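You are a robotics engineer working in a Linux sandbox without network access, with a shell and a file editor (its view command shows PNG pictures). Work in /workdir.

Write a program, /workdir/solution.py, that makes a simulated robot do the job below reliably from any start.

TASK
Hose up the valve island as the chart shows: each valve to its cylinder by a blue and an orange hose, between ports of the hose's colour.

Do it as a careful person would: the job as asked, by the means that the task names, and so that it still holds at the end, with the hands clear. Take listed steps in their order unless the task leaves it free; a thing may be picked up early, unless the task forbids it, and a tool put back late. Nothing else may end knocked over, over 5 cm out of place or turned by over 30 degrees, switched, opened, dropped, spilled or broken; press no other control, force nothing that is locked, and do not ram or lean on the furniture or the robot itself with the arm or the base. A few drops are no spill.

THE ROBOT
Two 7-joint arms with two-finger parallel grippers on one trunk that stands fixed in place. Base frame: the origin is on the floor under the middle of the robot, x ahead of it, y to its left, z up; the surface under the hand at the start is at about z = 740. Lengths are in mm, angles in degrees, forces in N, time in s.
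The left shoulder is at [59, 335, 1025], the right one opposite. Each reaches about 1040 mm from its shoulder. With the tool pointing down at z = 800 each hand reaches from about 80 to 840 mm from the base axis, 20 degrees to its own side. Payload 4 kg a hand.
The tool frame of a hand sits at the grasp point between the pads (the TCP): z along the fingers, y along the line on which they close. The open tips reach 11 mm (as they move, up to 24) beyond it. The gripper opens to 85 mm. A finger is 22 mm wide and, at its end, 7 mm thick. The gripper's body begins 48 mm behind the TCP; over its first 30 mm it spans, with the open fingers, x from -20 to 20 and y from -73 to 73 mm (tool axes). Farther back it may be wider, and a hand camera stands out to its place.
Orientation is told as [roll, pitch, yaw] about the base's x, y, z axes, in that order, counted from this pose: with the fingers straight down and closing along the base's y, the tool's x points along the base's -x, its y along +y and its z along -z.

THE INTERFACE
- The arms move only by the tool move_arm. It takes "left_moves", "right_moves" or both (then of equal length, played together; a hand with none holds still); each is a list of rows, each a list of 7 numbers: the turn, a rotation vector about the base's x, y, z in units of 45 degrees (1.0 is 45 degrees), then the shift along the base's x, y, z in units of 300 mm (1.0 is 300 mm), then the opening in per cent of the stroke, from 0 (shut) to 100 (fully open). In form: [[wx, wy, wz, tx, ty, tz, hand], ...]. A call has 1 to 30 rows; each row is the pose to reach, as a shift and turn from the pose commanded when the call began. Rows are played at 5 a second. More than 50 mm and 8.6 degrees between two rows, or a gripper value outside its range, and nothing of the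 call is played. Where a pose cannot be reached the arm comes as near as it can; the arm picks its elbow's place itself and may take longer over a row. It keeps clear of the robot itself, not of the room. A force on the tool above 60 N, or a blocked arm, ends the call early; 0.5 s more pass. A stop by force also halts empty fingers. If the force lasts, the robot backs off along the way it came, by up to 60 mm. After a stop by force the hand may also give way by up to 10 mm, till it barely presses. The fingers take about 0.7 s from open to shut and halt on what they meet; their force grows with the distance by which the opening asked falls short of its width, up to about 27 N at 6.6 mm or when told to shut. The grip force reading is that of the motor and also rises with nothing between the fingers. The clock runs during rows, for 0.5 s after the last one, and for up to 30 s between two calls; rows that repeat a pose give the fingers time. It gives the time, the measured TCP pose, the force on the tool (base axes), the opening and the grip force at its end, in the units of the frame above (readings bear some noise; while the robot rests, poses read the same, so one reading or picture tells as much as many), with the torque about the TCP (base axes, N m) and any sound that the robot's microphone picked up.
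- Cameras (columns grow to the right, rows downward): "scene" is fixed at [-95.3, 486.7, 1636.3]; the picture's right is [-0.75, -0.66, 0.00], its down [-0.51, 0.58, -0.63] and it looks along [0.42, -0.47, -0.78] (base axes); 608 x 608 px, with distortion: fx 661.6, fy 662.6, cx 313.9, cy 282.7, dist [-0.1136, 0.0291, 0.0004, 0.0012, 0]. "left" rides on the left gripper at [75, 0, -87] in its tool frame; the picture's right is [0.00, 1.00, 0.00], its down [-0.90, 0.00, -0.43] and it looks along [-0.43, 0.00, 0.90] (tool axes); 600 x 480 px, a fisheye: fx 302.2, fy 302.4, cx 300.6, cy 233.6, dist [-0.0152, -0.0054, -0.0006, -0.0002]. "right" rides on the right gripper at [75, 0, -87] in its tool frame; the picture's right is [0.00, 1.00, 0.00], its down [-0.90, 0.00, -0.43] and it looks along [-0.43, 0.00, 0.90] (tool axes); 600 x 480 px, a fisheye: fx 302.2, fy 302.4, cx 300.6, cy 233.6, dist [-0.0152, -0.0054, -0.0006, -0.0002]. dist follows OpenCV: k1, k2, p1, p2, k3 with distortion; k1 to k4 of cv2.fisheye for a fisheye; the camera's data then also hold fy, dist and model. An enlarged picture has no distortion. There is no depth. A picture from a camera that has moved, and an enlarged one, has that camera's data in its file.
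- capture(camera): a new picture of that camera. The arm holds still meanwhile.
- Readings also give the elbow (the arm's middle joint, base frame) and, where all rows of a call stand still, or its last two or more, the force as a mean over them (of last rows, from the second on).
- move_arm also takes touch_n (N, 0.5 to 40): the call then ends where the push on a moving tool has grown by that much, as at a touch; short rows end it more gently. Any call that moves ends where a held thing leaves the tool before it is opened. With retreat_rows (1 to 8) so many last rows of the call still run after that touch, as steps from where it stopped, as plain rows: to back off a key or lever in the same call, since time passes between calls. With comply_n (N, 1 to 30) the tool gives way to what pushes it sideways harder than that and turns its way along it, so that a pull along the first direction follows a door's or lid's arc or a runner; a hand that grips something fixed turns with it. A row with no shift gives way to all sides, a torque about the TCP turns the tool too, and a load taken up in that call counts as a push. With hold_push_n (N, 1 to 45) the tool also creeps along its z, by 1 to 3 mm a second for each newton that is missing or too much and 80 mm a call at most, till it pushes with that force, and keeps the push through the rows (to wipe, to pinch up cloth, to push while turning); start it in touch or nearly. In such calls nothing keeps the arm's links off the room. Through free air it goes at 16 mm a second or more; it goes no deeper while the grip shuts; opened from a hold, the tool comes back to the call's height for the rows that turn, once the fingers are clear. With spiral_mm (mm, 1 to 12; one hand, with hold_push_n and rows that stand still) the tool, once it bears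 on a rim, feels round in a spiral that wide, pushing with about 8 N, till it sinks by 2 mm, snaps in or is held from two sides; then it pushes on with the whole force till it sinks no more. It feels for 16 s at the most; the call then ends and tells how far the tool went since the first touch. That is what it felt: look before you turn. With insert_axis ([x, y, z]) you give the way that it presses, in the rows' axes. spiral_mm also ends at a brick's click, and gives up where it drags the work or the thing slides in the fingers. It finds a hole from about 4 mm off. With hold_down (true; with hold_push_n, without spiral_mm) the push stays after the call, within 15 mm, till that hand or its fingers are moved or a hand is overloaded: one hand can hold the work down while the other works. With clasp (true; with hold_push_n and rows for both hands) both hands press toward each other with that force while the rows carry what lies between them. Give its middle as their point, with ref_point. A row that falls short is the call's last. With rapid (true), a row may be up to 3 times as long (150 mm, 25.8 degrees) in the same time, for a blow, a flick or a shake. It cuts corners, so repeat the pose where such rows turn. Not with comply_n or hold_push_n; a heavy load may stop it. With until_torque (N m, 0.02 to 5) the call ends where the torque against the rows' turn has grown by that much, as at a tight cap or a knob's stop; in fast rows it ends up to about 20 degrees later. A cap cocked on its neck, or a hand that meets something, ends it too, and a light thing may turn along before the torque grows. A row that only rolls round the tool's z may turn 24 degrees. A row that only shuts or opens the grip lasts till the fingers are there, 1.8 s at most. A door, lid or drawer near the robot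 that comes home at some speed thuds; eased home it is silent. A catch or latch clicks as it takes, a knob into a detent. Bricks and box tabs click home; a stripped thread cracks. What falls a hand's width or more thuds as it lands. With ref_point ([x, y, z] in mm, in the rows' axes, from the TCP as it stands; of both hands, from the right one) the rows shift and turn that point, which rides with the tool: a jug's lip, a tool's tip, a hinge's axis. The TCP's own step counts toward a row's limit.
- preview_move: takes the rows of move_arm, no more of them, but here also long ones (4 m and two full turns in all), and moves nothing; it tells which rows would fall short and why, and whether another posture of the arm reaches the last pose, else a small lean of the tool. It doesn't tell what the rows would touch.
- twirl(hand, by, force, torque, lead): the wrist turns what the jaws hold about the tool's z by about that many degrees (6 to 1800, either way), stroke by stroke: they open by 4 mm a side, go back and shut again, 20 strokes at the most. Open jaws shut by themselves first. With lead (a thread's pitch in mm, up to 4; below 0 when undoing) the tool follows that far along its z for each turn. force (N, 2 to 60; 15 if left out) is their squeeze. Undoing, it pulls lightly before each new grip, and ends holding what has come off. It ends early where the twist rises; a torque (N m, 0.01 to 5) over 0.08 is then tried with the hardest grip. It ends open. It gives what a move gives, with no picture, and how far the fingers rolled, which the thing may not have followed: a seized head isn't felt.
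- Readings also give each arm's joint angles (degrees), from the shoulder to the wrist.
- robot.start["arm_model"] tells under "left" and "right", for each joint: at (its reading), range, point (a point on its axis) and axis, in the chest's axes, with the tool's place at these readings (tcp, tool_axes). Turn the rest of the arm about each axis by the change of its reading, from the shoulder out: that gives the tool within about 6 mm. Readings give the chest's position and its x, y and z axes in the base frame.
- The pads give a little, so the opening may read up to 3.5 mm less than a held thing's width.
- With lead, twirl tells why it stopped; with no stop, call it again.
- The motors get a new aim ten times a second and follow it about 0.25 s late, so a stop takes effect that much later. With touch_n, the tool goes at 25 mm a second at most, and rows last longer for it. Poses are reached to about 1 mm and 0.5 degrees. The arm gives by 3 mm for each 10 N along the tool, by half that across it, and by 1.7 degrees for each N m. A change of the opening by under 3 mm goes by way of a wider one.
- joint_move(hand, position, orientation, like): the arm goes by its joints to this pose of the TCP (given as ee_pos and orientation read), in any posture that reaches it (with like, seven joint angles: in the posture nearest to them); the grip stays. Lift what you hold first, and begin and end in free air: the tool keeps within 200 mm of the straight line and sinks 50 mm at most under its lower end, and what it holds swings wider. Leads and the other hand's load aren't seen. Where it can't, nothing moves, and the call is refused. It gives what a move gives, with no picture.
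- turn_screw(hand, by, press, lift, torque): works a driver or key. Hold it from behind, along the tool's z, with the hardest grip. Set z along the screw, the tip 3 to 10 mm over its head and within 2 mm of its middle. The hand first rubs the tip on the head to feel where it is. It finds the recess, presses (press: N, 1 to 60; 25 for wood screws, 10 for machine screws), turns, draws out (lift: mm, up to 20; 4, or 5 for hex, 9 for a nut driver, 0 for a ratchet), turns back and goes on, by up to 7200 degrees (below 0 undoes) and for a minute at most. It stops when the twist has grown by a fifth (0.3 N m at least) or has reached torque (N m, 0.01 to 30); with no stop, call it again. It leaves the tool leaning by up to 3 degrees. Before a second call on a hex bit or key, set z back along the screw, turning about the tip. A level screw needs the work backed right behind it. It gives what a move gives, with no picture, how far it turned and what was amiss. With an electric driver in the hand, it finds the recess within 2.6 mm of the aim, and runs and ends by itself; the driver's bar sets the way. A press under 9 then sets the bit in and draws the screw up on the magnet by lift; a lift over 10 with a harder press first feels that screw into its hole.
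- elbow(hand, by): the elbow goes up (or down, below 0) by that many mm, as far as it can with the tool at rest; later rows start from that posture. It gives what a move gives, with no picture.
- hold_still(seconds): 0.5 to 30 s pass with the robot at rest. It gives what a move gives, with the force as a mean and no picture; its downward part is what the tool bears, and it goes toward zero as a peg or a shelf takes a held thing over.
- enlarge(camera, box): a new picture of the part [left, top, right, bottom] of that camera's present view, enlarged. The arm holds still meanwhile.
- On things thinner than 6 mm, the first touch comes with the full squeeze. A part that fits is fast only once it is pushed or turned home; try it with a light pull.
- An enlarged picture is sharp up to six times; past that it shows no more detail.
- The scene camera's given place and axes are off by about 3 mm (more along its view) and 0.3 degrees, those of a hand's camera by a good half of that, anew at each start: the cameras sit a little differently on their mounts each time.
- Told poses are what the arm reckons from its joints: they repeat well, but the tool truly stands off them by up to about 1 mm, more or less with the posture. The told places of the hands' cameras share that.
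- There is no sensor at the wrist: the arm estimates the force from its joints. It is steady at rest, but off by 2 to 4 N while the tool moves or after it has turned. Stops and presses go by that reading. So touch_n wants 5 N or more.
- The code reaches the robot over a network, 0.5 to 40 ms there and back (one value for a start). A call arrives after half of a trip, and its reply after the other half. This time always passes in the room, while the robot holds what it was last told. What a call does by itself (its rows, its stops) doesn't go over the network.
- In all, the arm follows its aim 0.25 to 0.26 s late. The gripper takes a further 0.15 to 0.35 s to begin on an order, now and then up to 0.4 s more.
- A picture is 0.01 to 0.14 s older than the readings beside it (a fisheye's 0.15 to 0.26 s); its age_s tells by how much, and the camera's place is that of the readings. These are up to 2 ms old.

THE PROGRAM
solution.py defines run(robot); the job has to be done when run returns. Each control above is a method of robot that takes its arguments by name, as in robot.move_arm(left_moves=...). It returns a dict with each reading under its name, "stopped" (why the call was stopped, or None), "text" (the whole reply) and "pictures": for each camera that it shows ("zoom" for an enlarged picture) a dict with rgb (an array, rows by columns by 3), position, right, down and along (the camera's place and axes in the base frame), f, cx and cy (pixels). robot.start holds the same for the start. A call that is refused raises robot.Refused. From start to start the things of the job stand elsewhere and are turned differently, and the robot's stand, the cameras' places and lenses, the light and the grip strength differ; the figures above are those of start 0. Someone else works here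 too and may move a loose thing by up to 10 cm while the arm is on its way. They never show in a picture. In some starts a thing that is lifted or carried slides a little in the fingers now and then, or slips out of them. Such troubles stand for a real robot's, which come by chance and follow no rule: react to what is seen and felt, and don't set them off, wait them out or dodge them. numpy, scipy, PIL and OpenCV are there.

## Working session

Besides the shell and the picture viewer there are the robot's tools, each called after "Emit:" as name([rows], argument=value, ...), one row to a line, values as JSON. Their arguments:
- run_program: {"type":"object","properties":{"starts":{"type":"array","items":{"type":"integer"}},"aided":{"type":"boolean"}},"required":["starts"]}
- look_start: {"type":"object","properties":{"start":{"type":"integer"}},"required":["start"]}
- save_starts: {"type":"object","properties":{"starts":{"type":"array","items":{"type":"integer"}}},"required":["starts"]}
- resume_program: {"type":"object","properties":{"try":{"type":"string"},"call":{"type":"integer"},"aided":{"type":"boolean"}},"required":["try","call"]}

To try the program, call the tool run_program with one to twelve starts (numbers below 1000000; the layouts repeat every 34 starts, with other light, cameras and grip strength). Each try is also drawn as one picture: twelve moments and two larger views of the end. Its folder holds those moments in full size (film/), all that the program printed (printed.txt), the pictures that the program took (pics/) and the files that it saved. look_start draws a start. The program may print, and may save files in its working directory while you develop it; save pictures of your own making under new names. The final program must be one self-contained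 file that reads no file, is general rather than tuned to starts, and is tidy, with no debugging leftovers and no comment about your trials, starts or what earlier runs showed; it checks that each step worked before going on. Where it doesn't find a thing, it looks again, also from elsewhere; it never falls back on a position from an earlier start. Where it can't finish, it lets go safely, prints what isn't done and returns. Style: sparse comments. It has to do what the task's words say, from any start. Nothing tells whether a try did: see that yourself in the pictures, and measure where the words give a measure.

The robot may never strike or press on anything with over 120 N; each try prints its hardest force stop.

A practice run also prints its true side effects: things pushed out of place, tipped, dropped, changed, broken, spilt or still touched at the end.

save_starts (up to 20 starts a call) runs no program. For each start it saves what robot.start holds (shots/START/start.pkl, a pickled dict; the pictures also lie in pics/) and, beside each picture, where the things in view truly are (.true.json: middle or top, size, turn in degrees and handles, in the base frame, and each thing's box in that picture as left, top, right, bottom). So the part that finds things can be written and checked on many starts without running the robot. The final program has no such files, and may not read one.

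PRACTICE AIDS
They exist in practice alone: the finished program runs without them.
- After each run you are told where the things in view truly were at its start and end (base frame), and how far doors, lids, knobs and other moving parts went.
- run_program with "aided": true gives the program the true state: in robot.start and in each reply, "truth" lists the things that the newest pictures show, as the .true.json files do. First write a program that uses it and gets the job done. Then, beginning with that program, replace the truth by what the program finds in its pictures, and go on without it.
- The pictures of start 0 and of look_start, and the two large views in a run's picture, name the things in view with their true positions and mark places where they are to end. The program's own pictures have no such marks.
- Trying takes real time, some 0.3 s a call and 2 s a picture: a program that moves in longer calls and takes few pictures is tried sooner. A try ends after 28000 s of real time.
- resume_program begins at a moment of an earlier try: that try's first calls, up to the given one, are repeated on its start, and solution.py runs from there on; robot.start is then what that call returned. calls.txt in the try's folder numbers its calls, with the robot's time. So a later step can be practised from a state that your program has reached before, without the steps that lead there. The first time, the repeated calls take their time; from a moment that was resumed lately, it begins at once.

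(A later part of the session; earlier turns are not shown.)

Emit:
run_program(starts=[34,35,38,40,45,46,47,48,49,50,51,52])

```text
start 34: the program ran to its end; ended at 1053 s after 468 calls; force stops 0; side effects: none; picture: runs/018_start34/film.png
truly, at the start (base frame, mm): blue air hose middle [251.0, 132.0, 743.0]; blue hose plug middle [258.0, -52.0, 747.0], turned 4.0 degrees; blue hose plug middle [232.0, 316.0, 747.0], turned 4.0 degrees; blue air hose middle [325.0, 200.0, 743.0]; blue hose plug middle [322.0, 19.0, 747.0], turned 14.0 degrees; blue hose plug middle [323.0, 383.0, 747.0], turned 6.0 degrees; blue air hose middle [330.0, 168.0, 744.0]; blue hose plug middle [369.0, -9.0, 747.0], turned 2.0 degrees; blue hose plug middle [275.0, 341.0, 747.0], turned 2.0 degrees; orange air hose middle [313.0, -437.0, 743.0]; orange hose plug middle [271.0, -257.0, 747.0], turned 11.0 degrees; orange hose plug middle [344.0, -619.0, 747.0], turned 11.0 degrees; orange air hose middle [361.0, -269.0, 744.0]; orange hose plug middle [307.0, -93.0, 747.0], turned 9.0 degrees; orange hose plug middle [415.0, -446.0, 747.0], turned 17.0 degrees; orange air hose middle [355.0, -346.0, 743.0]
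truly, at the end (base frame, mm): blue air hose middle [534.0, -35.0, 871.0]; blue hose plug middle [510.0, -138.0, 797.0], turned -90.0 degrees; blue hose plug middle [510.0, 85.0, 797.0], turned 66.0 degrees; blue air hose middle [528.0, -225.0, 871.0]; blue hose plug middle [510.0, -334.0, 798.0], turned -89.0 degrees; blue hose plug middle [510.0, -100.0, 797.0], turned 39.0 degrees; blue air hose middle [537.0, -165.0, 877.0]; blue hose plug middle [510.0, -240.0, 798.0], turned -111.0 degrees; blue hose plug middle [510.0, -62.0, 797.0], turned 66.0 degrees; orange air hose middle [498.0, -164.0, 877.0]; orange hose plug middle [470.0, -240.0, 797.0], turned 43.0 degrees; orange hose plug middle [470.0, -62.0, 797.0], turned -140.0 degrees; orange air hose middle [490.0, -20.0, 873.0]; orange hose plug middle [470.0, 85.0, 797.0], turned 139.0 degrees; orange hose plug middle [470.0, -138.0, 797.0], turned -89.0 degrees; orange air hose middle [502.0, -213.0, 863.0]

start 35: the program ran to its end; ended at 995 s after 483 calls; force stops 0; side effects: none; picture: runs/018_start35/film.png
truly, at the start (base frame, mm): blue air hose middle [415.0, 192.0, 743.0]; blue hose plug middle [398.0, 8.0, 747.0], turned -3.0 degrees; blue hose plug middle [420.0, 377.0, 747.0], turned -3.0 degrees; blue air hose middle [519.0, 254.0, 743.0]; blue hose plug middle [477.0, 76.0, 747.0], turned -7.0 degrees; blue hose plug middle [541.0, 436.0, 747.0], turned -1.0 degrees; blue air hose middle [544.0, 179.0, 744.0]; blue hose plug middle [538.0, 1.0, 747.0], turned -16.0 degrees; blue hose plug middle [493.0, 353.0, 747.0], turned 14.0 degrees; orange air hose middle [395.0, -265.0, 743.0]; orange hose plug middle [382.0, -81.0, 747.0], turned 2.0 degrees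; orange hose plug middle [395.0, -450.0, 747.0], turned 2.0 degrees; orange air hose middle [456.0, -244.0, 743.0]; orange hose plug middle [445.0, -60.0, 747.0], turned 1.0 degrees; orange hose plug middle [455.0, -429.0, 747.0], turned 1.0 degrees; orange air hose middle [531.0, -335.0, 743.0]
truly, at the end (base frame, mm): blue air hose middle [693.0, -162.0, 861.0]; blue hose plug middle [660.0, -50.0, 797.0], turned -90.0 degrees; blue hose plug middle [660.0, -285.0, 797.0], turned 116.0 degrees; blue air hose middle [684.0, 29.0, 873.0]; blue hose plug middle [660.0, -88.0, 797.0], turned -64.0 degrees; blue hose plug middle [661.0, 135.0, 797.0], turned 89.0 degrees; blue air hose middle [699.0, -96.0, 873.0]; blue hose plug middle [660.0, -190.0, 797.0], turned -90.0 degrees; blue hose plug middle [660.0, -12.0, 797.0], turned 61.0 degrees; orange air hose middle [643.0, -113.0, 879.0]; orange hose plug middle [620.0, -12.0, 797.0], turned 66.0 degrees; orange hose plug middle [620.0, -190.0, 797.0], turned -114.0 degrees; orange air hose middle [645.0, -161.0, 869.0]; orange hose plug middle [620.0, -50.0, 797.0], turned 93.0 degrees; orange hose plug middle [620.0, -285.0, 797.0], turned -39.0 degrees; orange air hose middle [638.0, 18.0, 874.0]

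start 38: the program ran to its end; ended at 1033 s after 474 calls; force stops 0; side effects: none; picture: runs/018_start38/film.png
truly, at the start (base frame, mm): blue air hose middle [426.0, 87.0, 744.0]; blue hose plug middle [472.0, -91.0, 747.0], turned 17.0 degrees; blue hose plug middle [429.0, 265.0, 747.0], turned -21.0 degrees; blue air hose middle [462.0, 58.0, 743.0]; blue hose plug middle [420.0, -120.0, 747.0], turned -5.0 degrees; blue hose plug middle [489.0, 239.0, 747.0], turned -6.0 degrees; blue air hose middle [539.0, 42.0, 743.0]; blue hose plug middle [512.0, -141.0, 747.0], turned -7.0 degrees; blue hose plug middle [555.0, 226.0, 747.0], turned -7.0 degrees; orange air hose middle [531.0, -460.0, 743.0]; orange hose plug middle [541.0, -275.0, 747.0], turned -5.0 degrees; orange hose plug middle [510.0, -643.0, 747.0], turned -5.0 degrees; orange air hose middle [560.0, -306.0, 743.0]; orange hose plug middle [564.0, -122.0, 747.0], turned -3.0 degrees; orange hose plug middle [544.0, -490.0, 747.0], turned -3.0 degrees; orange air hose middle [588.0, -373.0, 743.0]
truly, at the end (base frame, mm): blue air hose middle [721.0, -68.0, 877.0]; blue hose plug middle [710.0, 35.0, 798.0], turned -79.0 degrees; blue hose plug middle [710.0, -188.0, 797.0], turned 115.0 degrees; blue air hose middle [732.0, -259.0, 869.0]; blue hose plug middle [710.0, -150.0, 797.0], turned -91.0 degrees; blue hose plug middle [710.0, -385.0, 798.0], turned 140.0 degrees; blue air hose middle [732.0, -188.0, 881.0]; blue hose plug middle [710.0, -112.0, 797.0], turned -63.0 degrees; blue hose plug middle [710.0, -290.0, 797.0], turned 114.0 degrees; orange air hose middle [693.0, -70.0, 874.0]; orange hose plug middle [671.0, 35.0, 797.0], turned 90.0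 degrees; orange hose plug middle [670.0, -188.0, 798.0], turned -65.0 degrees; orange air hose middle [703.0, -262.0, 860.0]; orange hose plug middle [670.0, -385.0, 797.0], turned 116.0 degrees; orange hose plug middle [670.0, -150.0, 797.0], turned -90.0 degrees; orange air hose middle [708.0, -189.0, 870.0]

start 40: the program ran to its end; ended at 1208 s after 554 calls; force stops 0; side effects: none; picture: runs/018_start40/film.png
truly, at the start (base frame, mm): blue air hose middle [360.0, 235.0, 743.0]; blue hose plug middle [355.0, 50.0, 747.0], turned 0.0 degrees; blue hose plug middle [353.0, 419.0, 747.0], turned 0.0 degrees; blue air hose middle [414.0, 153.0, 743.0]; blue hose plug middle [411.0, -31.0, 747.0], turned 1.0 degrees; blue hose plug middle [405.0, 338.0, 747.0], turned 1.0 degrees; blue air hose middle [482.0, 173.0, 743.0]; blue hose plug middle [462.0, -11.0, 747.0], turned -4.0 degrees; blue hose plug middle [490.0, 357.0, 747.0], turned -4.0 degrees; orange air hose middle [406.0, -354.0, 743.0]; orange hose plug middle [371.0, -174.0, 747.0], turned 0.0 degrees; orange hose plug middle [454.0, -533.0, 747.0], turned 18.0 degrees; orange air hose middle [326.0, -205.0, 743.0]; orange hose plug middle [310.0, -21.0, 747.0], turned 3.0 degrees; orange hose plug middle [330.0, -390.0, 747.0], turned 3.0 degrees; orange air hose middle [511.0, -257.0, 743.0]
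truly, at the end (base frame, mm): blue air hose middle [637.0, 17.0, 869.0]; blue hose plug middle [610.0, -88.0, 797.0], turned -90.0 degrees; blue hose plug middle [610.0, 135.0, 797.0], turned 65.0 degrees; blue air hose middle [658.0, -168.0, 833.0]; blue hose plug middle [610.0, -285.0, 797.0], turned -70.0 degrees; blue hose plug middle [610.0, -50.0, 797.0], turned 64.0 degrees; blue air hose middle [654.0, -94.0, 867.0]; blue hose plug middle [610.0, -190.0, 797.0], turned -89.0 degrees; blue hose plug middle [611.0, -12.0, 797.0], turned 91.0 degrees; orange air hose middle [610.0, -164.0, 855.0]; orange hose plug middle [570.0, -50.0, 797.0], turned 36.0 degrees; orange hose plug middle [570.0, -285.0, 797.0], turned -40.0 degrees; orange air hose middle [603.0, -88.0, 872.0]; orange hose plug middle [570.0, -12.0, 797.0], turned 90.0 degrees; orange hose plug middle [570.0, -190.0, 797.0], turned -43.0 degrees; orange air hose middle [591.0, 29.0, 874.0]

start 45: the program ran to its end; ended at 1102 s after 537 calls; force stops 0; side effects: none; picture: runs/018_start45/film.png
truly, at the start (base frame, mm): blue air hose middle [477.0, 104.0, 743.0]; blue hose plug middle [475.0, -81.0, 747.0], turned 4.0 degrees; blue hose plug middle [496.0, 288.0, 747.0], turned -14.0 degrees; blue air hose middle [514.0, 26.0, 743.0]; blue hose plug middle [522.0, -155.0, 747.0], turned -10.0 degrees; blue hose plug middle [483.0, 207.0, 750.0], turned 5.0 degrees; blue air hose middle [518.0, 26.0, 744.0]; blue hose plug middle [482.0, -155.0, 747.0], turned -7.0 degrees; blue hose plug middle [548.0, 209.0, 747.0], turned -11.0 degrees; orange air hose middle [546.0, -510.0, 743.0]; orange hose plug middle [481.0, -337.0, 747.0], turned 19.0 degrees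; orange hose plug middle [599.0, -687.0, 747.0], turned 19.0 degrees; orange air hose middle [457.0, -394.0, 743.0]; orange hose plug middle [420.0, -213.0, 747.0], turned 9.0 degrees; orange hose plug middle [481.0, -577.0, 747.0], turned 10.0 degrees; orange air hose middle [584.0, -345.0, 743.0]
truly, at the end (base frame, mm): blue air hose middle [730.0, -240.0, 882.0]; blue hose plug middle [710.0, -162.0, 797.0], turned -113.0 degrees; blue hose plug middle [710.0, -340.0, 797.0], turned 116.0 degrees; blue air hose middle [722.0, -123.0, 878.0]; blue hose plug middle [710.0, -15.0, 797.0], turned -116.0 degrees; blue hose plug middle [710.0, -237.0, 797.0], turned 115.0 degrees; blue air hose middle [731.0, -314.0, 872.0]; blue hose plug middle [710.0, -200.0, 797.0], turned -116.0 degrees; blue hose plug middle [710.0, -435.0, 797.0], turned 140.0 degrees; orange air hose middle [703.0, -316.0, 863.0]; orange hose plug middle [670.0, -200.0, 798.0], turned 7.0 degrees; orange hose plug middle [670.0, -435.0, 797.0], turned -40.0 degrees; orange air hose middle [707.0, -243.0, 873.0]; orange hose plug middle [670.0, -162.0, 797.0], turned 66.0 degrees; orange hose plug middle [670.0, -340.0, 797.0], turned -65.0 degrees; orange air hose middle [696.0, -124.0, 873.0]

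start 46: the program ran to its end; ended at 1003 s after 472 calls; force stops 0; side effects: none; picture: runs/018_start46/film.png
truly, at the start (base frame, mm): blue air hose middle [387.0, 224.0, 744.0]; blue hose plug middle [368.0, 41.0, 747.0], turned -8.0 degrees; blue hose plug middle [383.0, 408.0, 747.0], turned -1.0 degrees; blue air hose middle [382.0, 136.0, 743.0]; blue hose plug middle [378.0, -48.0, 747.0], turned 1.0 degrees; blue hose plug middle [374.0, 320.0, 747.0], turned -2.0 degrees; blue air hose middle [517.0, 182.0, 743.0]; blue hose plug middle [493.0, -1.0, 747.0], turned -6.0 degrees; blue hose plug middle [529.0, 366.0, 747.0], turned -6.0 degrees; orange air hose middle [346.0, -393.0, 743.0]; orange hose plug middle [328.0, -209.0, 747.0], turned 4.0 degrees; orange hose plug middle [352.0, -577.0, 747.0], turned 4.0 degrees; orange air hose middle [417.0, -373.0, 744.0]; orange hose plug middle [422.0, -189.0, 747.0], turned -4.0 degrees; orange hose plug middle [401.0, -557.0, 747.0], turned -3.0 degrees; orange air hose middle [418.0, -281.0, 743.0]
truly, at the end (base frame, mm): blue air hose middle [638.0, -33.0, 869.0]; blue hose plug middle [610.0, -138.0, 797.0], turned -105.0 degrees; blue hose plug middle [610.0, 85.0, 797.0], turned 65.0 degrees; blue air hose middle [645.0, -143.0, 874.0]; blue hose plug middle [610.0, -240.0, 797.0], turned -90.0 degrees; blue hose plug middle [610.0, -62.0, 797.0], turned 90.0 degrees; blue air hose middle [641.0, -214.0, 864.0]; blue hose plug middle [610.0, -100.0, 797.0], turned -113.0 degrees; blue hose plug middle [610.0, -335.0, 797.0], turned 140.0 degrees; orange air hose middle [594.0, -33.0, 873.0]; orange hose plug middle [570.0, 85.0, 797.0], turned 54.0 degrees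; orange hose plug middle [571.0, -138.0, 797.0], turned -90.0 degrees; orange air hose middle [591.0, -162.0, 883.0]; orange hose plug middle [570.0, -240.0, 797.0], turned 91.0 degrees; orange hose plug middle [570.0, -62.0, 798.0], turned -155.0 degrees; orange air hose middle [598.0, -215.0, 868.0]

start 47: the program ran to its end; ended at 1368 s after 702 calls; force stops 0; side effects: none; picture: runs/018_start47/film.png
truly, at the start (base frame, mm): blue air hose middle [325.0, 198.0, 743.0]; blue hose plug middle [328.0, 14.0, 747.0], turned 3.0 degrees; blue hose plug middle [311.0, 382.0, 747.0], turned 3.0 degrees; blue air hose middle [482.0, 250.0, 743.0]; blue hose plug middle [438.0, 71.0, 747.0], turned -12.0 degrees; blue hose plug middle [515.0, 432.0, 747.0], turned -12.0 degrees; blue air hose middle [384.0, 159.0, 743.0]; blue hose plug middle [366.0, -25.0, 747.0], turned -4.0 degrees; blue hose plug middle [390.0, 344.0, 747.0], turned -4.0 degrees; orange air hose middle [357.0, -311.0, 743.0]; orange hose plug middle [364.0, -127.0, 747.0], turned -4.0 degrees; orange hose plug middle [339.0, -495.0, 747.0], turned -4.0 degrees; orange air hose middle [449.0, -356.0, 743.0]; orange hose plug middle [413.0, -175.0, 747.0], turned 6.0 degrees; orange hose plug middle [473.0, -539.0, 747.0], turned 6.0 degrees; orange air hose middle [472.0, -331.0, 744.0]
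truly, at the end (base frame, mm): blue air hose middle [637.0, 21.0, 871.0]; blue hose plug middle [610.0, -88.0, 797.0], turned -67.0 degrees; blue hose plug middle [610.0, 135.0, 798.0], turned 65.0 degrees; blue air hose middle [645.0, -90.0, 874.0]; blue hose plug middle [610.0, -190.0, 798.0], turned -56.0 degrees; blue hose plug middle [610.0, -11.0, 797.0], turned 78.0 degrees; blue air hose middle [647.0, -171.0, 856.0]; blue hose plug middle [610.0, -285.0, 797.0], turned -113.0 degrees; blue hose plug middle [610.0, -50.0, 797.0], turned 65.0 degrees; orange air hose middle [595.0, 18.0, 872.0]; orange hose plug middle [570.0, 135.0, 797.0], turned 64.0 degrees; orange hose plug middle [571.0, -88.0, 797.0], turned -92.0 degrees; orange air hose middle [597.0, -162.0, 867.0]; orange hose plug middle [570.0, -50.0, 797.0], turned 57.0 degrees; orange hose plug middle [570.0, -285.0, 797.0], turned -40.0 degrees; orange air hose middle [600.0, -110.0, 878.0]

start 48: the program ran to its end; ended at 2123 s after 1037 calls; force stops 0; side effects: none; picture: runs/018_start48/film.png
truly, at the start (base frame, mm): blue air hose middle [316.0, 179.0, 743.0]; blue hose plug middle [318.0, -6.0, 747.0], turned 2.0 degrees; blue hose plug middle [303.0, 363.0, 747.0], turned 2.0 degrees; blue air hose middle [350.0, 195.0, 743.0]; blue hose plug middle [353.0, 10.0, 747.0], turned 3.0 degrees; blue hose plug middle [337.0, 379.0, 747.0], turned 2.0 degrees; blue air hose middle [450.0, 247.0, 743.0]; blue hose plug middle [426.0, 64.0, 747.0], turned -6.0 degrees; blue hose plug middle [464.0, 431.0, 747.0], turned -6.0 degrees; orange air hose middle [310.0, -330.0, 744.0]; orange hose plug middle [350.0, -151.0, 747.0], turned -23.0 degrees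; orange hose plug middle [282.0, -513.0, 747.0], turned -6.0 degrees; orange air hose middle [318.0, -253.0, 743.0]; orange hose plug middle [314.0, -69.0, 747.0], turned -1.0 degrees; orange hose plug middle [310.0, -438.0, 747.0], turned -1.0 degrees; orange air hose middle [375.0, -276.0, 743.0]
truly, at the end (base frame, mm): blue air hose middle [586.0, 18.0, 871.0]; blue hose plug middle [560.0, -88.0, 797.0], turned -90.0 degrees; blue hose plug middle [560.0, 135.0, 797.0], turned 64.0 degrees; blue air hose middle [596.0, -93.0, 872.0]; blue hose plug middle [560.0, -190.0, 797.0], turned -60.0 degrees; blue hose plug middle [560.0, -12.0, 797.0], turned 90.0 degrees; blue air hose middle [597.0, -165.0, 855.0]; blue hose plug middle [560.0, -285.0, 797.0], turned -87.0 degrees; blue hose plug middle [561.0, -50.0, 797.0], turned 117.0 degrees; orange air hose middle [471.0, -99.0, 831.0]; orange hose plug middle [520.0, -12.0, 797.0], turned 64.0 degrees; orange hose plug middle [520.0, -190.0, 798.0], turned -115.0 degrees; orange air hose middle [520.0, 14.0, 844.0]; orange hose plug middle [520.0, -88.0, 797.0], turned -2.0 degrees; orange hose plug middle [520.0, 135.0, 797.0], turned -36.0 degrees; orange air hose middle [562.0, -162.0, 853.0]

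start 49: the program ran to its end; ended at 1004 s after 479 calls; force stops 0; side effects: none; picture: runs/018_start49/film.png
truly, at the start (base frame, mm): blue air hose middle [299.0, 245.0, 743.0]; blue hose plug middle [312.0, 61.0, 747.0], turned 6.0 degrees; blue hose plug middle [276.0, 428.0, 747.0], turned 6.0 degrees; blue air hose middle [356.0, 239.0, 743.0]; blue hose plug middle [345.0, 55.0, 747.0], turned -2.0 degrees; blue hose plug middle [356.0, 424.0, 747.0], turned -2.0 degrees; blue air hose middle [414.0, 269.0, 743.0]; blue hose plug middle [414.0, 85.0, 747.0], turned 2.0 degrees; blue hose plug middle [402.0, 454.0, 747.0], turned 2.0 degrees; orange air hose middle [330.0, -309.0, 743.0]; orange hose plug middle [286.0, -130.0, 747.0], turned 12.0 degrees; orange hose plug middle [364.0, -490.0, 747.0], turned 12.0 degrees; orange air hose middle [409.0, -232.0, 743.0]; orange hose plug middle [357.0, -56.0, 747.0], turned 15.0 degrees; orange hose plug middle [451.0, -412.0, 747.0], turned 15.0 degrees; orange air hose middle [455.0, -268.0, 743.0]
truly, at the end (base frame, mm): blue air hose middle [591.0, 70.0, 868.0]; blue hose plug middle [560.0, -37.0, 798.0], turned -74.0 degrees; blue hose plug middle [560.0, 185.0, 797.0], turned 95.0 degrees; blue air hose middle [588.0, -127.0, 861.0]; blue hose plug middle [560.0, -235.0, 798.0], turned -114.0 degrees; blue hose plug middle [560.0, 0.0, 797.0], turned 37.0 degrees; blue air hose middle [599.0, -37.0, 865.0]; blue hose plug middle [560.0, -140.0, 797.0], turned -65.0 degrees; blue hose plug middle [559.0, 38.0, 797.0], turned 89.0 degrees; orange air hose middle [543.0, 80.0, 874.0]; orange hose plug middle [521.0, 185.0, 798.0], turned 88.0 degrees; orange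 hose plug middle [520.0, -38.0, 797.0], turned -64.0 degrees; orange air hose middle [546.0, -123.0, 867.0]; orange hose plug middle [520.0, 0.0, 797.0], turned 64.0 degrees; orange hose plug middle [520.0, -235.0, 797.0], turned -110.0 degrees; orange air hose middle [550.0, -59.0, 879.0]

start 50: the program ran to its end; ended at 1022 s after 469 calls; force stops 0; side effects: none; picture: runs/018_start50/film.png
truly, at the start (base frame, mm): blue air hose middle [286.0, 120.0, 743.0]; blue hose plug middle [291.0, -64.0, 747.0], turned 3.0 degrees; blue hose plug middle [270.0, 304.0, 747.0], turned 3.0 degrees; blue air hose middle [340.0, 95.0, 743.0]; blue hose plug middle [325.0, -89.0, 747.0], turned -3.0 degrees; blue hose plug middle [344.0, 280.0, 747.0], turned -3.0 degrees; blue air hose middle [442.0, 119.0, 743.0]; blue hose plug middle [419.0, -64.0, 747.0], turned -5.0 degrees; blue hose plug middle [454.0, 303.0, 747.0], turned -5.0 degrees; orange air hose middle [399.0, -471.0, 743.0]; orange hose plug middle [392.0, -287.0, 747.0], turned 0.0 degrees; orange hose plug middle [395.0, -656.0, 747.0], turned 0.0 degrees; orange air hose middle [331.0, -328.0, 743.0]; orange hose plug middle [281.0, -150.0, 747.0], turned 14.0 degrees; orange hose plug middle [370.0, -508.0, 747.0], turned 14.0 degrees; orange air hose middle [419.0, -382.0, 743.0]
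truly, at the end (base frame, mm): blue air hose middle [591.0, -195.0, 878.0]; blue hose plug middle [560.0, -290.0, 797.0], turned -115.0 degrees; blue hose plug middle [560.0, -112.0, 798.0], turned 123.0 degrees; blue air hose middle [584.0, -85.0, 872.0]; blue hose plug middle [560.0, -188.0, 797.0], turned -90.0 degrees; blue hose plug middle [560.0, 35.0, 797.0], turned 60.0 degrees; blue air hose middle [587.0, -264.0, 869.0]; blue hose plug middle [560.0, -150.0, 798.0], turned -144.0 degrees; blue hose plug middle [560.0, -385.0, 798.0], turned 140.0 degrees; orange air hose middle [556.0, -190.0, 875.0]; orange hose plug middle [521.0, -112.0, 798.0], turned 71.0 degrees; orange hose plug middle [520.0, -290.0, 797.0], turned -41.0 degrees; orange air hose middle [545.0, -80.0, 872.0]; orange hose plug middle [520.0, 35.0, 797.0], turned 64.0 degrees; orange hose plug middle [520.0, -188.0, 797.0], turned -75.0 degrees; orange air hose middle [550.0, -265.0, 866.0]

start 51: the program ran to its end; ended at 1273 s after 622 calls; force stops 0; side effects: none; picture: runs/018_start51/film.png
truly, at the start (base frame, mm): blue air hose middle [297.0, 238.0, 743.0]; blue hose plug middle [313.0, 55.0, 747.0], turned 7.0 degrees; blue hose plug middle [269.0, 421.0, 747.0], turned 7.0 degrees; blue air hose middle [377.0, 251.0, 744.0]; blue hose plug middle [371.0, 69.0, 747.0], turned 14.0 degrees; blue hose plug middle [398.0, 434.0, 747.0], turned -4.0 degrees; blue air hose middle [398.0, 226.0, 743.0]; blue hose plug middle [425.0, 45.0, 747.0], turned 5.0 degrees; blue hose plug middle [361.0, 404.0, 747.0], turned -2.0 degrees; orange air hose middle [400.0, -193.0, 743.0]; orange hose plug middle [344.0, -17.0, 747.0], turned 15.0 degrees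; orange hose plug middle [445.0, -372.0, 747.0], turned 14.0 degrees; orange air hose middle [320.0, -305.0, 743.0]; orange hose plug middle [322.0, -120.0, 747.0], turned -3.0 degrees; orange hose plug middle [306.0, -489.0, 747.0], turned -3.0 degrees; orange air hose middle [399.0, -311.0, 744.0]
truly, at the end (base frame, mm): blue air hose middle [579.0, 14.0, 873.0]; blue hose plug middle [560.0, -88.0, 797.0], turned -90.0 degrees; blue hose plug middle [560.0, 135.0, 797.0], turned 65.0 degrees; blue air hose middle [583.0, -175.0, 869.0]; blue hose plug middle [561.0, -285.0, 798.0], turned -114.0 degrees; blue hose plug middle [560.0, -50.0, 797.0], turned 56.0 degrees; blue air hose middle [593.0, -115.0, 872.0]; blue hose plug middle [560.0, -190.0, 797.0], turned -91.0 degrees; blue hose plug middle [560.0, -12.0, 797.0], turned 90.0 degrees; orange air hose middle [554.0, -169.0, 861.0]; orange hose plug middle [520.0, -50.0, 797.0], turned 65.0 degrees; orange hose plug middle [520.0, -285.0, 797.0], turned -114.0 degrees; orange air hose middle [542.0, 31.0, 875.0]; orange hose plug middle [520.0, 135.0, 797.0], turned 101.0 degrees; orange hose plug middle [520.0, -88.0, 798.0], turned -62.0 degrees; orange air hose middle [559.0, -97.0, 873.0]

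start 52: the program ran to its end; ended at 994 s after 477 calls; force stops 0; side effects: none; picture: runs/018_start52/film.png
truly, at the start (base frame, mm): blue air hose middle [420.0, 107.0, 743.0]; blue hose plug middle [420.0, -78.0, 747.0], turned 2.0 degrees; blue hose plug middle [409.0, 291.0, 747.0], turned 2.0 degrees; blue air hose middle [576.0, 55.0, 744.0]; blue hose plug middle [518.0, -119.0, 747.0], turned -11.0 degrees; blue hose plug middle [626.0, 232.0, 747.0], turned -17.0 degrees; blue air hose middle [562.0, 62.0, 743.0]; blue hose plug middle [581.0, -120.0, 747.0], turned -3.0 degrees; blue hose plug middle [531.0, 244.0, 747.0], turned 4.0 degrees; orange air hose middle [554.0, -485.0, 743.0]; orange hose plug middle [542.0, -301.0, 747.0], turned 2.0 degrees; orange hose plug middle [555.0, -669.0, 747.0], turned 2.0 degrees; orange air hose middle [513.0, -386.0, 743.0]; orange hose plug middle [491.0, -202.0, 747.0], turned 5.0 degrees; orange hose plug middle [524.0, -570.0, 747.0], turned 5.0 degrees; orange air hose middle [582.0, -368.0, 743.0]
truly, at the end (base frame, mm): blue air hose middle [723.0, -69.0, 876.0]; blue hose plug middle [710.0, 35.0, 797.0], turned -89.0 degrees; blue hose plug middle [710.0, -188.0, 797.0], turned 116.0 degrees; blue air hose middle [734.0, -191.0, 881.0]; blue hose plug middle [710.0, -112.0, 797.0], turned -89.0 degrees; blue hose plug middle [710.0, -290.0, 797.0], turned 115.0 degrees; blue air hose middle [733.0, -264.0, 870.0]; blue hose plug middle [710.0, -150.0, 797.0], turned -115.0 degrees; blue hose plug middle [710.0, -385.0, 797.0], turned 140.0 degrees; orange air hose middle [691.0, -209.0, 883.0]; orange hose plug middle [670.0, -290.0, 797.0], turned 116.0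 degrees; orange hose plug middle [670.0, -112.0, 797.0], turned -117.0 degrees; orange air hose middle [698.0, -263.0, 867.0]; orange hose plug middle [670.0, -150.0, 797.0], turned 92.0 degrees; orange hose plug middle [670.0, -385.0, 797.0], turned -64.0 degrees; orange air hose middle [689.0, -84.0, 874.0]
```

```bash
cd /workdir; cp -r src src_v4; for s in 34 35 38 40 45 46 47 48 49 50 51 52; do d=runs/018_start$s; echo "== $s done:$(grep -c 'obs done' $d/dbg.txt) all:$(grep -c 'ALL DONE' $d/dbg.txt) spiral:$(grep -c ' felt ' $d/dbg.txt) thumb:$(grep -c 'thumb' $d/dbg.txt) shift:$(grep -c SHIFT $d/dbg.txt) pop:$(grep -o '"heard": "[a-z ,]*pop' $d/log.json | wc -l) printed:$(head -c 200 $d/printed.txt)"; grep -E "not seated|failed|CARRY|no room|not there|bad grip|cannot go|START OVER|would fall short|REFUSED|withdraw|descent|in hand: nothing" $d/dbg.txt | cut -c1-150; done; ls runs/018_start34 runs/018_start34/film
```

```text
== 34 done:12 all:1 spiral:2 thumb:0 shift:0 pop:0 printed:
== 35 done:12 all:1 spiral:1 thumb:0 shift:0 pop:0 printed:
== 38 done:12 all:1 spiral:3 thumb:0 shift:0 pop:0 printed:
== 40 done:12 all:1 spiral:4 thumb:2 shift:0 pop:0 printed:
[319 715s]    obs not seated
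== 45 done:12 all:1 spiral:0 thumb:1 shift:0 pop:0 printed:
[194 400s]    obs not seated
== 46 done:12 all:1 spiral:0 thumb:0 shift:0 pop:0 printed:
== 47 done:12 all:1 spiral:2 thumb:1 shift:4 pop:0 printed:
[48 121s] CARRY STOP stopped in row 8 (right hand): the held thing left the tool; the commanded pose is now the measured one 0.0 [-250.9  396.3  860.5
[51 125s]    obs failed
[120 260s] in hand: nothing
[121 261s] CARRY STOP stopped in row 1 (right hand): the held thing left the tool; the commanded pose is now the measured one 0.0 [-111.6  -36.9  797.
[124 265s]    obs failed
[224 453s] in hand: nothing
[225 454s] CARRY STOP stopped in row 1 (right hand): the held thing left the tool; the commanded pose is now the measured one 0.0 [-142.7   53.5  796.
[228 458s]    obs failed
[325 648s] CARRY STOP stopped in row 23 (left hand): the held thing left the tool; the commanded pose is now the measured one 0.0 [-67.9 -36.7 901.4]
[328 652s]    obs failed
[340 668s] descent fell short [ 1.7 -0.9  9.7]
[340 668s] bad grip 33.2
[356 692s] bad grip 22.0
[567 1123s]    REFUSED joint_move it found no way there; nothing moved
[625 1246s] in hand: nothing
[626 1247s] CARRY STOP stopped in row 1 (left hand): the held thing left the tool; the commanded pose is now the measured one 0.0 [-163.6    2.4  796.
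[629 1251s]    obs failed
[645 1279s] in hand: nothing
[646 1279s] CARRY STOP stopped in row 2 (right hand): the held thing left the tool; the commanded pose is now the measured one 0.0 [-158.6    1.3  797
[649 1283s]    obs failed
== 48 done:15 all:1 spiral:6 thumb:3 shift:10 pop:3 printed:
[477 1009s]    obs not seated
[509 1082s] START OVER
[572 1225s] START OVER
[911 1872s] START OVER
== 49 done:12 all:1 spiral:1 thumb:0 shift:0 pop:0 printed:
== 50 done:12 all:1 spiral:1 thumb:0 shift:0 pop:0 printed:
== 51 done:12 all:1 spiral:4 thumb:2 shift:3 pop:0 printed:
[178 410s] no room
[383 807s] descent stopped in row 6 (left hand): the force on the tool changed by as much as was asked; the commanded pose now lies on the row's line,
[385 810s] bad grip 0.0
[398 834s] no room
[471 974s] CARRY STOP stopped in row 13 (left hand): the held thing left the tool; the commanded pose is now the measured one 0.0 [-208.5 -328.5  972.
[474 978s]    obs failed
[474 978s]    REFUSED joint_move it found no way there; nothing moved
== 52 done:12 all:1 spiral:0 thumb:0 shift:0 pop:0 printed:
runs/018_start34:
calls.txt
dbg.txt
film
film.png
log.json
pics
printed.txt
solution.py

runs/018_start34/film:
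00_0s.png
01_33s.png
02_62s.png
03_131s.png
04_169s.png
05_221s.png
06_315s.png
07_395s.png
08_501s.png
09_700s.png
10_861s.png
11_1053s.png
```

View /workdir/runs/018_start48/film.png

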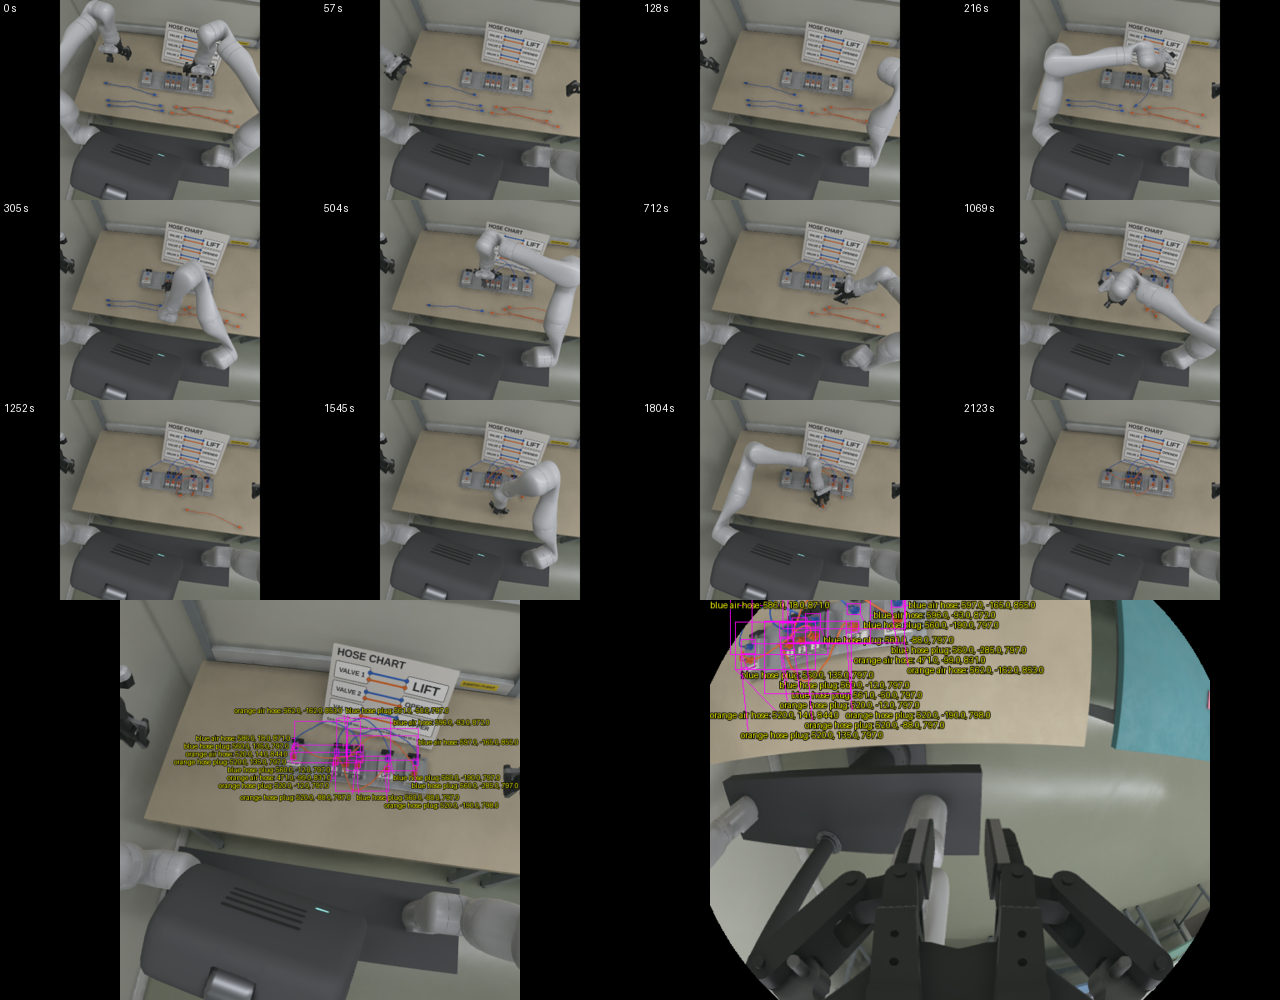

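```bash
cd /workdir; grep -v -e "^ " -e "every row" -e calibration -e "landings" runs/018_start48/dbg.txt | awk -F'[[ ]' '$2>=395' | grep -v -E "cand \[[^]]*\] [0-9.]+ [0-9.None]+$" | grep -v -e "in hand" -e "touch" -e "seated at" | cut -c1-165 | head -120
```

```text
[398 865s] close True [745.8  88.9   1.6   0.7] [-0.7 -2.1  0. ] [6.7 6.7 6.7]
[418 907s] bore down 4 [ 0.   0.  -5.5] [0.2 1.  9.3] 15.6 snap
[424 916s]    obs done
[428 920s]   cand [-181.1 -168.7  747. ] [-0.6 -0.8 -0. ] True 274.85 11.06 1.0 846.04 off 26.16 doubt 0.48
[428 920s]   cand [-171.3 -119.4  747. ] [0.1 1.  0. ] True 232.65 498.12 0.38 746.94 off 59.62 doubt 3.6
[428 920s] TRAIL left (4, 'orange') back 154.86 1.9 0
[434 935s] close False [753.8  57.6   6.   -1.4] [1.2 0.7 6.8] [2.3 2.3 2.3]
[447 975s] felt [0.9 4.7 5.3]  13.7
[454 982s] bore down 7 [-3.4  0.7 -6.8] [-0.7  0.7 20.3] 13.7 
[473 1006s] bore down 13 [ -3.5  -2.4 -26.5] [-1.5  0.9 15. ] 8.7 
[475 1008s] thumb at [ -5.7  -1.2 -22.1]
[477 1009s]    obs not seated
[481 1018s] take out 2.9
[493 1043s]   cand [-207.8 -181.1  747. ] [-0.7 -0.7  0. ] True 302.0 262.03 0.6 1024.64 off 29.44 doubt 3.29
[493 1043s]   cand [-172.4 -120.1  747. ] [0.1 1.  0. ] True 233.95 498.41 0.45 747.08 off 49.33 doubt 3.49
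[497 1049s]   cand [-207.7 -181.6  747. ] [-0.7 -0.7 -0. ] True 302.28 273.61 0.43 1022.36 off 29.52 doubt 3.3
[497 1049s]   cand [-172.1 -120.5  747. ] [0.1 1.  0. ] True 234.03 499.49 0.45 746.99 off 48.98 doubt 3.49
[501 1056s]   cand [-207.7 -181.6  747. ] [-0.7 -0.7 -0. ] True 302.28 273.61 0.43 1022.36 off 29.52 doubt 3.3
[501 1056s]   cand [-172.1 -120.5  747. ] [0.1 1.  0. ] True 234.03 499.49 0.45 746.99 off 48.98 doubt 3.49
[501 1056s]   cand [202.8 -27.9 789.5] [ 0.5  0.1 -0.9] False 213.25 265.43 0.73 1095.49 off 408.87 doubt 7.09
[501 1056s]   cand [ 187.7 -155.7  790.5] [ 0.6 -0.1 -0.8] False 269.75 277.22 0.69 1099.6 off 369.02 doubt 6.69
[505 1071s]   cand [-207.7 -181.6  747. ] [-0.7 -0.7 -0. ] True 302.28 273.61 0.43 1022.36 off 29.52 doubt 3.3
[505 1071s]   cand [-172.1 -120.5  747. ] [0.1 1.  0. ] True 234.03 499.49 0.45 746.99 off 48.98 doubt 3.49
[505 1071s]   cand [202.8 -27.9 789.5] [ 0.5  0.1 -0.9] False 213.25 265.43 0.73 1095.49 off 408.87 doubt 7.09
[505 1071s]   cand [ 187.7 -155.7  790.5] [ 0.6 -0.1 -0.8] False 269.75 277.22 0.69 1099.6 off 369.02 doubt 6.69
[509 1082s]   cand [-207.7 -181.6  747. ] [-0.7 -0.7 -0. ] True 302.28 273.61 0.43 1022.36 off 29.52 doubt 3.3
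[509 1082s]   cand [-172.1 -120.5  747. ] [0.1 1.  0. ] True 234.03 499.49 0.45 746.99 off 48.98 doubt 3.49
[509 1082s]   cand [202.8 -27.9 789.5] [ 0.5  0.1 -0.9] False 213.25 265.43 0.73 1095.49 off 408.87 doubt 7.09
[509 1082s]   cand [ 187.7 -155.7  790.5] [ 0.6 -0.1 -0.8] False 269.75 277.22 0.69 1099.6 off 369.02 doubt 6.69
[509 1082s] START OVER
[514 1103s] take out 15.6
[531 1138s] LEAD left (4, 'orange') [-256.  -302.3  747. ] rest [-178.    57.5    0. ] room 66.66 back 179.86 6.48 0
[537 1161s] close True [747.9 294.3  -0.6  -3.6] [0.1 1.2 0. ] [6.9 6.9 6.9]
[558 1206s] bore down 4 [ 0.5  0.  -4.6] [-0.7  2.   8.4] 15.6 snap
[564 1215s]    obs done
[568 1219s]   cand [-170.8 -119.3  747. ] [0.1 1.  0. ] True 172.11 337.0 -0.15 744.76 off 176.97 doubt 8.77
[568 1219s]   cand [-67.8 -69.5 747. ] [-0.4 -0.9  0. ] True 97.91 134.93 0.99 979.48 off 168.17 doubt 4.38
[572 1225s]   cand [-67.8 -69.5 747. ] [-0.4 -0.9  0. ] True 97.91 136.21 0.99 982.11 off 168.17 doubt 4.41
[572 1225s]   cand [-170.5 -120.4  747. ] [0.1 1.  0. ] True 171.64 339.36 -0.15 744.99 off 178.06 doubt 8.78
[572 1225s] START OVER
[577 1238s] take out 15.6
[590 1260s] LEAD right (1, 'orange') [-171.7 -119.6  747. ] rest [-156.4 -177.1    0. ] room 42.44 back 154.86 8.08 0
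[595 1280s] close True [745.7  84.8   2.    3.8] [ 0.6 -0.8  0. ] [6.9 6.9 6.9]
[615 1322s] bore down 4 [-0.3 -0.3 -5.6] [ 0.5 -0.1  9.2] 15.6 snap
[621 1331s]    obs done
[625 1335s]   cand [-73.5 -63.1 747. ] [-0.2 -1.  -0. ] True 125.07 190.52 1.0 856.66 off 140.93 doubt 8.41
[625 1335s]   cand [-135.8 -169.   747. ] [-0.8 -0.6 -0. ] True 247.6 12.07 1.0 855.24 off 22.15 doubt 0.46
[625 1335s]   cand [ -54.9 -145.3  762.4] [-0.9  0.5 -0.1] False 191.44 276.34 0.93 1072.71 off 106.33 doubt 8.06
[625 1335s] TRAIL left (4, 'orange') back 154.86 1.64 0
[631 1351s] close True [746.  217.8   2.2   2.5] [1.2 0.5 0. ] [7.1 7.1 7.1]
[649 1380s] bore down 6 [ 0.   0.  -4.7] [-1.9 -0.9 14.1] 15.6 snap
[655 1387s]    obs done
[664 1402s] SHIFT right [ -61.8 -162.7  757. ] [-150. -150.    0.] 11.33
[669 1438s] close False [762.1  -9.5  55.5   8.7] [0.5 1.  5.1] [13.5 13.5 13.5 17.3 17.3 17.3]
[689 1469s] SHIFT right [-86.  -57.6 747. ] [-150.  -60.    0.] 0.97
[694 1482s] close True [746.9  51.   -1.1   4.1] [-0.3  0.5  0. ] [4.4 4.4 4.4 5.  5.  5. ]
[714 1516s] SHIFT right [-145.5  -61.5  747. ] [-190.  -60.    0.] 0.59
[719 1526s] close True [748.1 209.4  -0.4  -7.2] [-1.1 -0.7  0. ] [5.3 5.3 5.3 5.8 5.8 5.8]
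[739 1558s] SHIFT right [-184.5  -61.8  747. ] [-150.  -60.    0.] 0.4
[744 1566s] close True [749.2 201.3   0.7   1.7] [ 0.2 -0.8  0. ] [5.3 5.3 5.3 5.8 5.8 5.8]
[764 1598s] SHIFT left [-150.2  -59.7  747. ] [-150.  -90.    0.] 4.05
[770 1612s] close True [746.2 200.3   2.   -5.7] [1.9 0.9 0. ] [5.1 5.1 5.1 5.6 5.6 5.6]
[791 1648s] SHIFT right [-151.2  -90.1  747. ] [-150.  -60.    0.] 0.37
[796 1657s] close True [747.4 212.   -0.4  -3.9] [ 0.4 -0.5  0. ] [3.9 3.9 3.9 4.5 4.5 4.5]
[816 1689s] SHIFT right [-150.9  -60.   747. ] [-150.  -30.    0.] 9.99
[821 1707s] close True [746.8 199.9   2.1  -6. ] [1.5 0.5 0. ] [4.9 4.9 4.9 5.4 5.4 5.4]
[841 1740s] SHIFT right [-151.3  -30.2  747. ] [-150.  -90.    0.] 0.52
[846 1749s] close True [748.7  12.4  -1.3  -1.4] [-0.2  0.5  0. ] [5.1 5.1 5.1 5.6 5.6 5.6]
[866 1781s] LEAD left (3, 'orange') [-150.4  -89.8  747. ] rest [-178.   159.6    0. ] room 176.94 back -155.14 3.71 0
[872 1802s] close True [745.3 218.5   2.7  -4.8] [1.3 0.9 0. ] [6.3 6.3 6.3]
[893 1850s] bore down 5 [-0.1  0.1 -5.7] [-1.1  0.1 14.4] 13.7 snap
[899 1859s]    obs done
[911 1872s]   cand [200.6 -32.1 796.7] [ 0.4 -0.4 -0.8] False 200.67 253.45 0.82 1093.57 off 424.36 doubt 7.24
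[911 1872s] START OVER
[916 1885s] take out 13.7
[934 1922s] LEAD left (3, 'orange') [-153.2  -89.   747. ] rest [-178.   159.6    0. ] room 151.0 back 179.86 10.01 0
[940 1935s] close True [749.2  27.5  19.2  -2.9] [2.  0.6 1.9] [8.7 8.7 8.7]
[957 1982s] felt [-2.8 -0.8  5.4]  13.7
[961 1986s] bore down 4 [ 0.4 -0.6 -4.8] [-1.  -0.5  7.6] 13.7 snap
[967 1995s]    obs done
[971 1998s]   cand [-81.2  66.7 747. ] [-1.  -0.2  0. ] True 132.55 40.93 0.9 861.89 off 134.16 doubt 2.16
[971 1998s] SHIFT left [-81.2  66.7 747. ] [-178.   159.6    0. ] 2.04
[976 2006s] close True [750.   15.2  14.1  -2. ] [1.  1.2 1.4] [4.1 4.1 4.1 5.5 5.5 5.5]
[991 2034s]   cand [-155.7  134.8  747. ] [-0.4  0.9  0. ] True 232.62 34.87 0.41 834.5 off 33.38 doubt 1.03
[991 2034s] TRAIL right (0, 'orange') back 179.86 1.65 0
[997 2051s] close True [749.8 293.4   6.    2.3] [ 0.3 -0.7  0. ] [6. 6. 6.]
[1009 2084s] felt [3.3 0.2 5.2]  15.6
[1015 2091s] bore down 6 [ 0.9 -1.  -1.7] [-2.7 -3.1 20.5] 15.6 
[1029 2108s] bore down 9 [  6.4  -1.2 -11.2] [ 0.3 -2.  17.3] 10.8 snap
[1031 2110s] thumb at [ 6.7 -1.1 -1.7]
[1036 2118s]    obs done
[1036 2118s] ALL DONE
```

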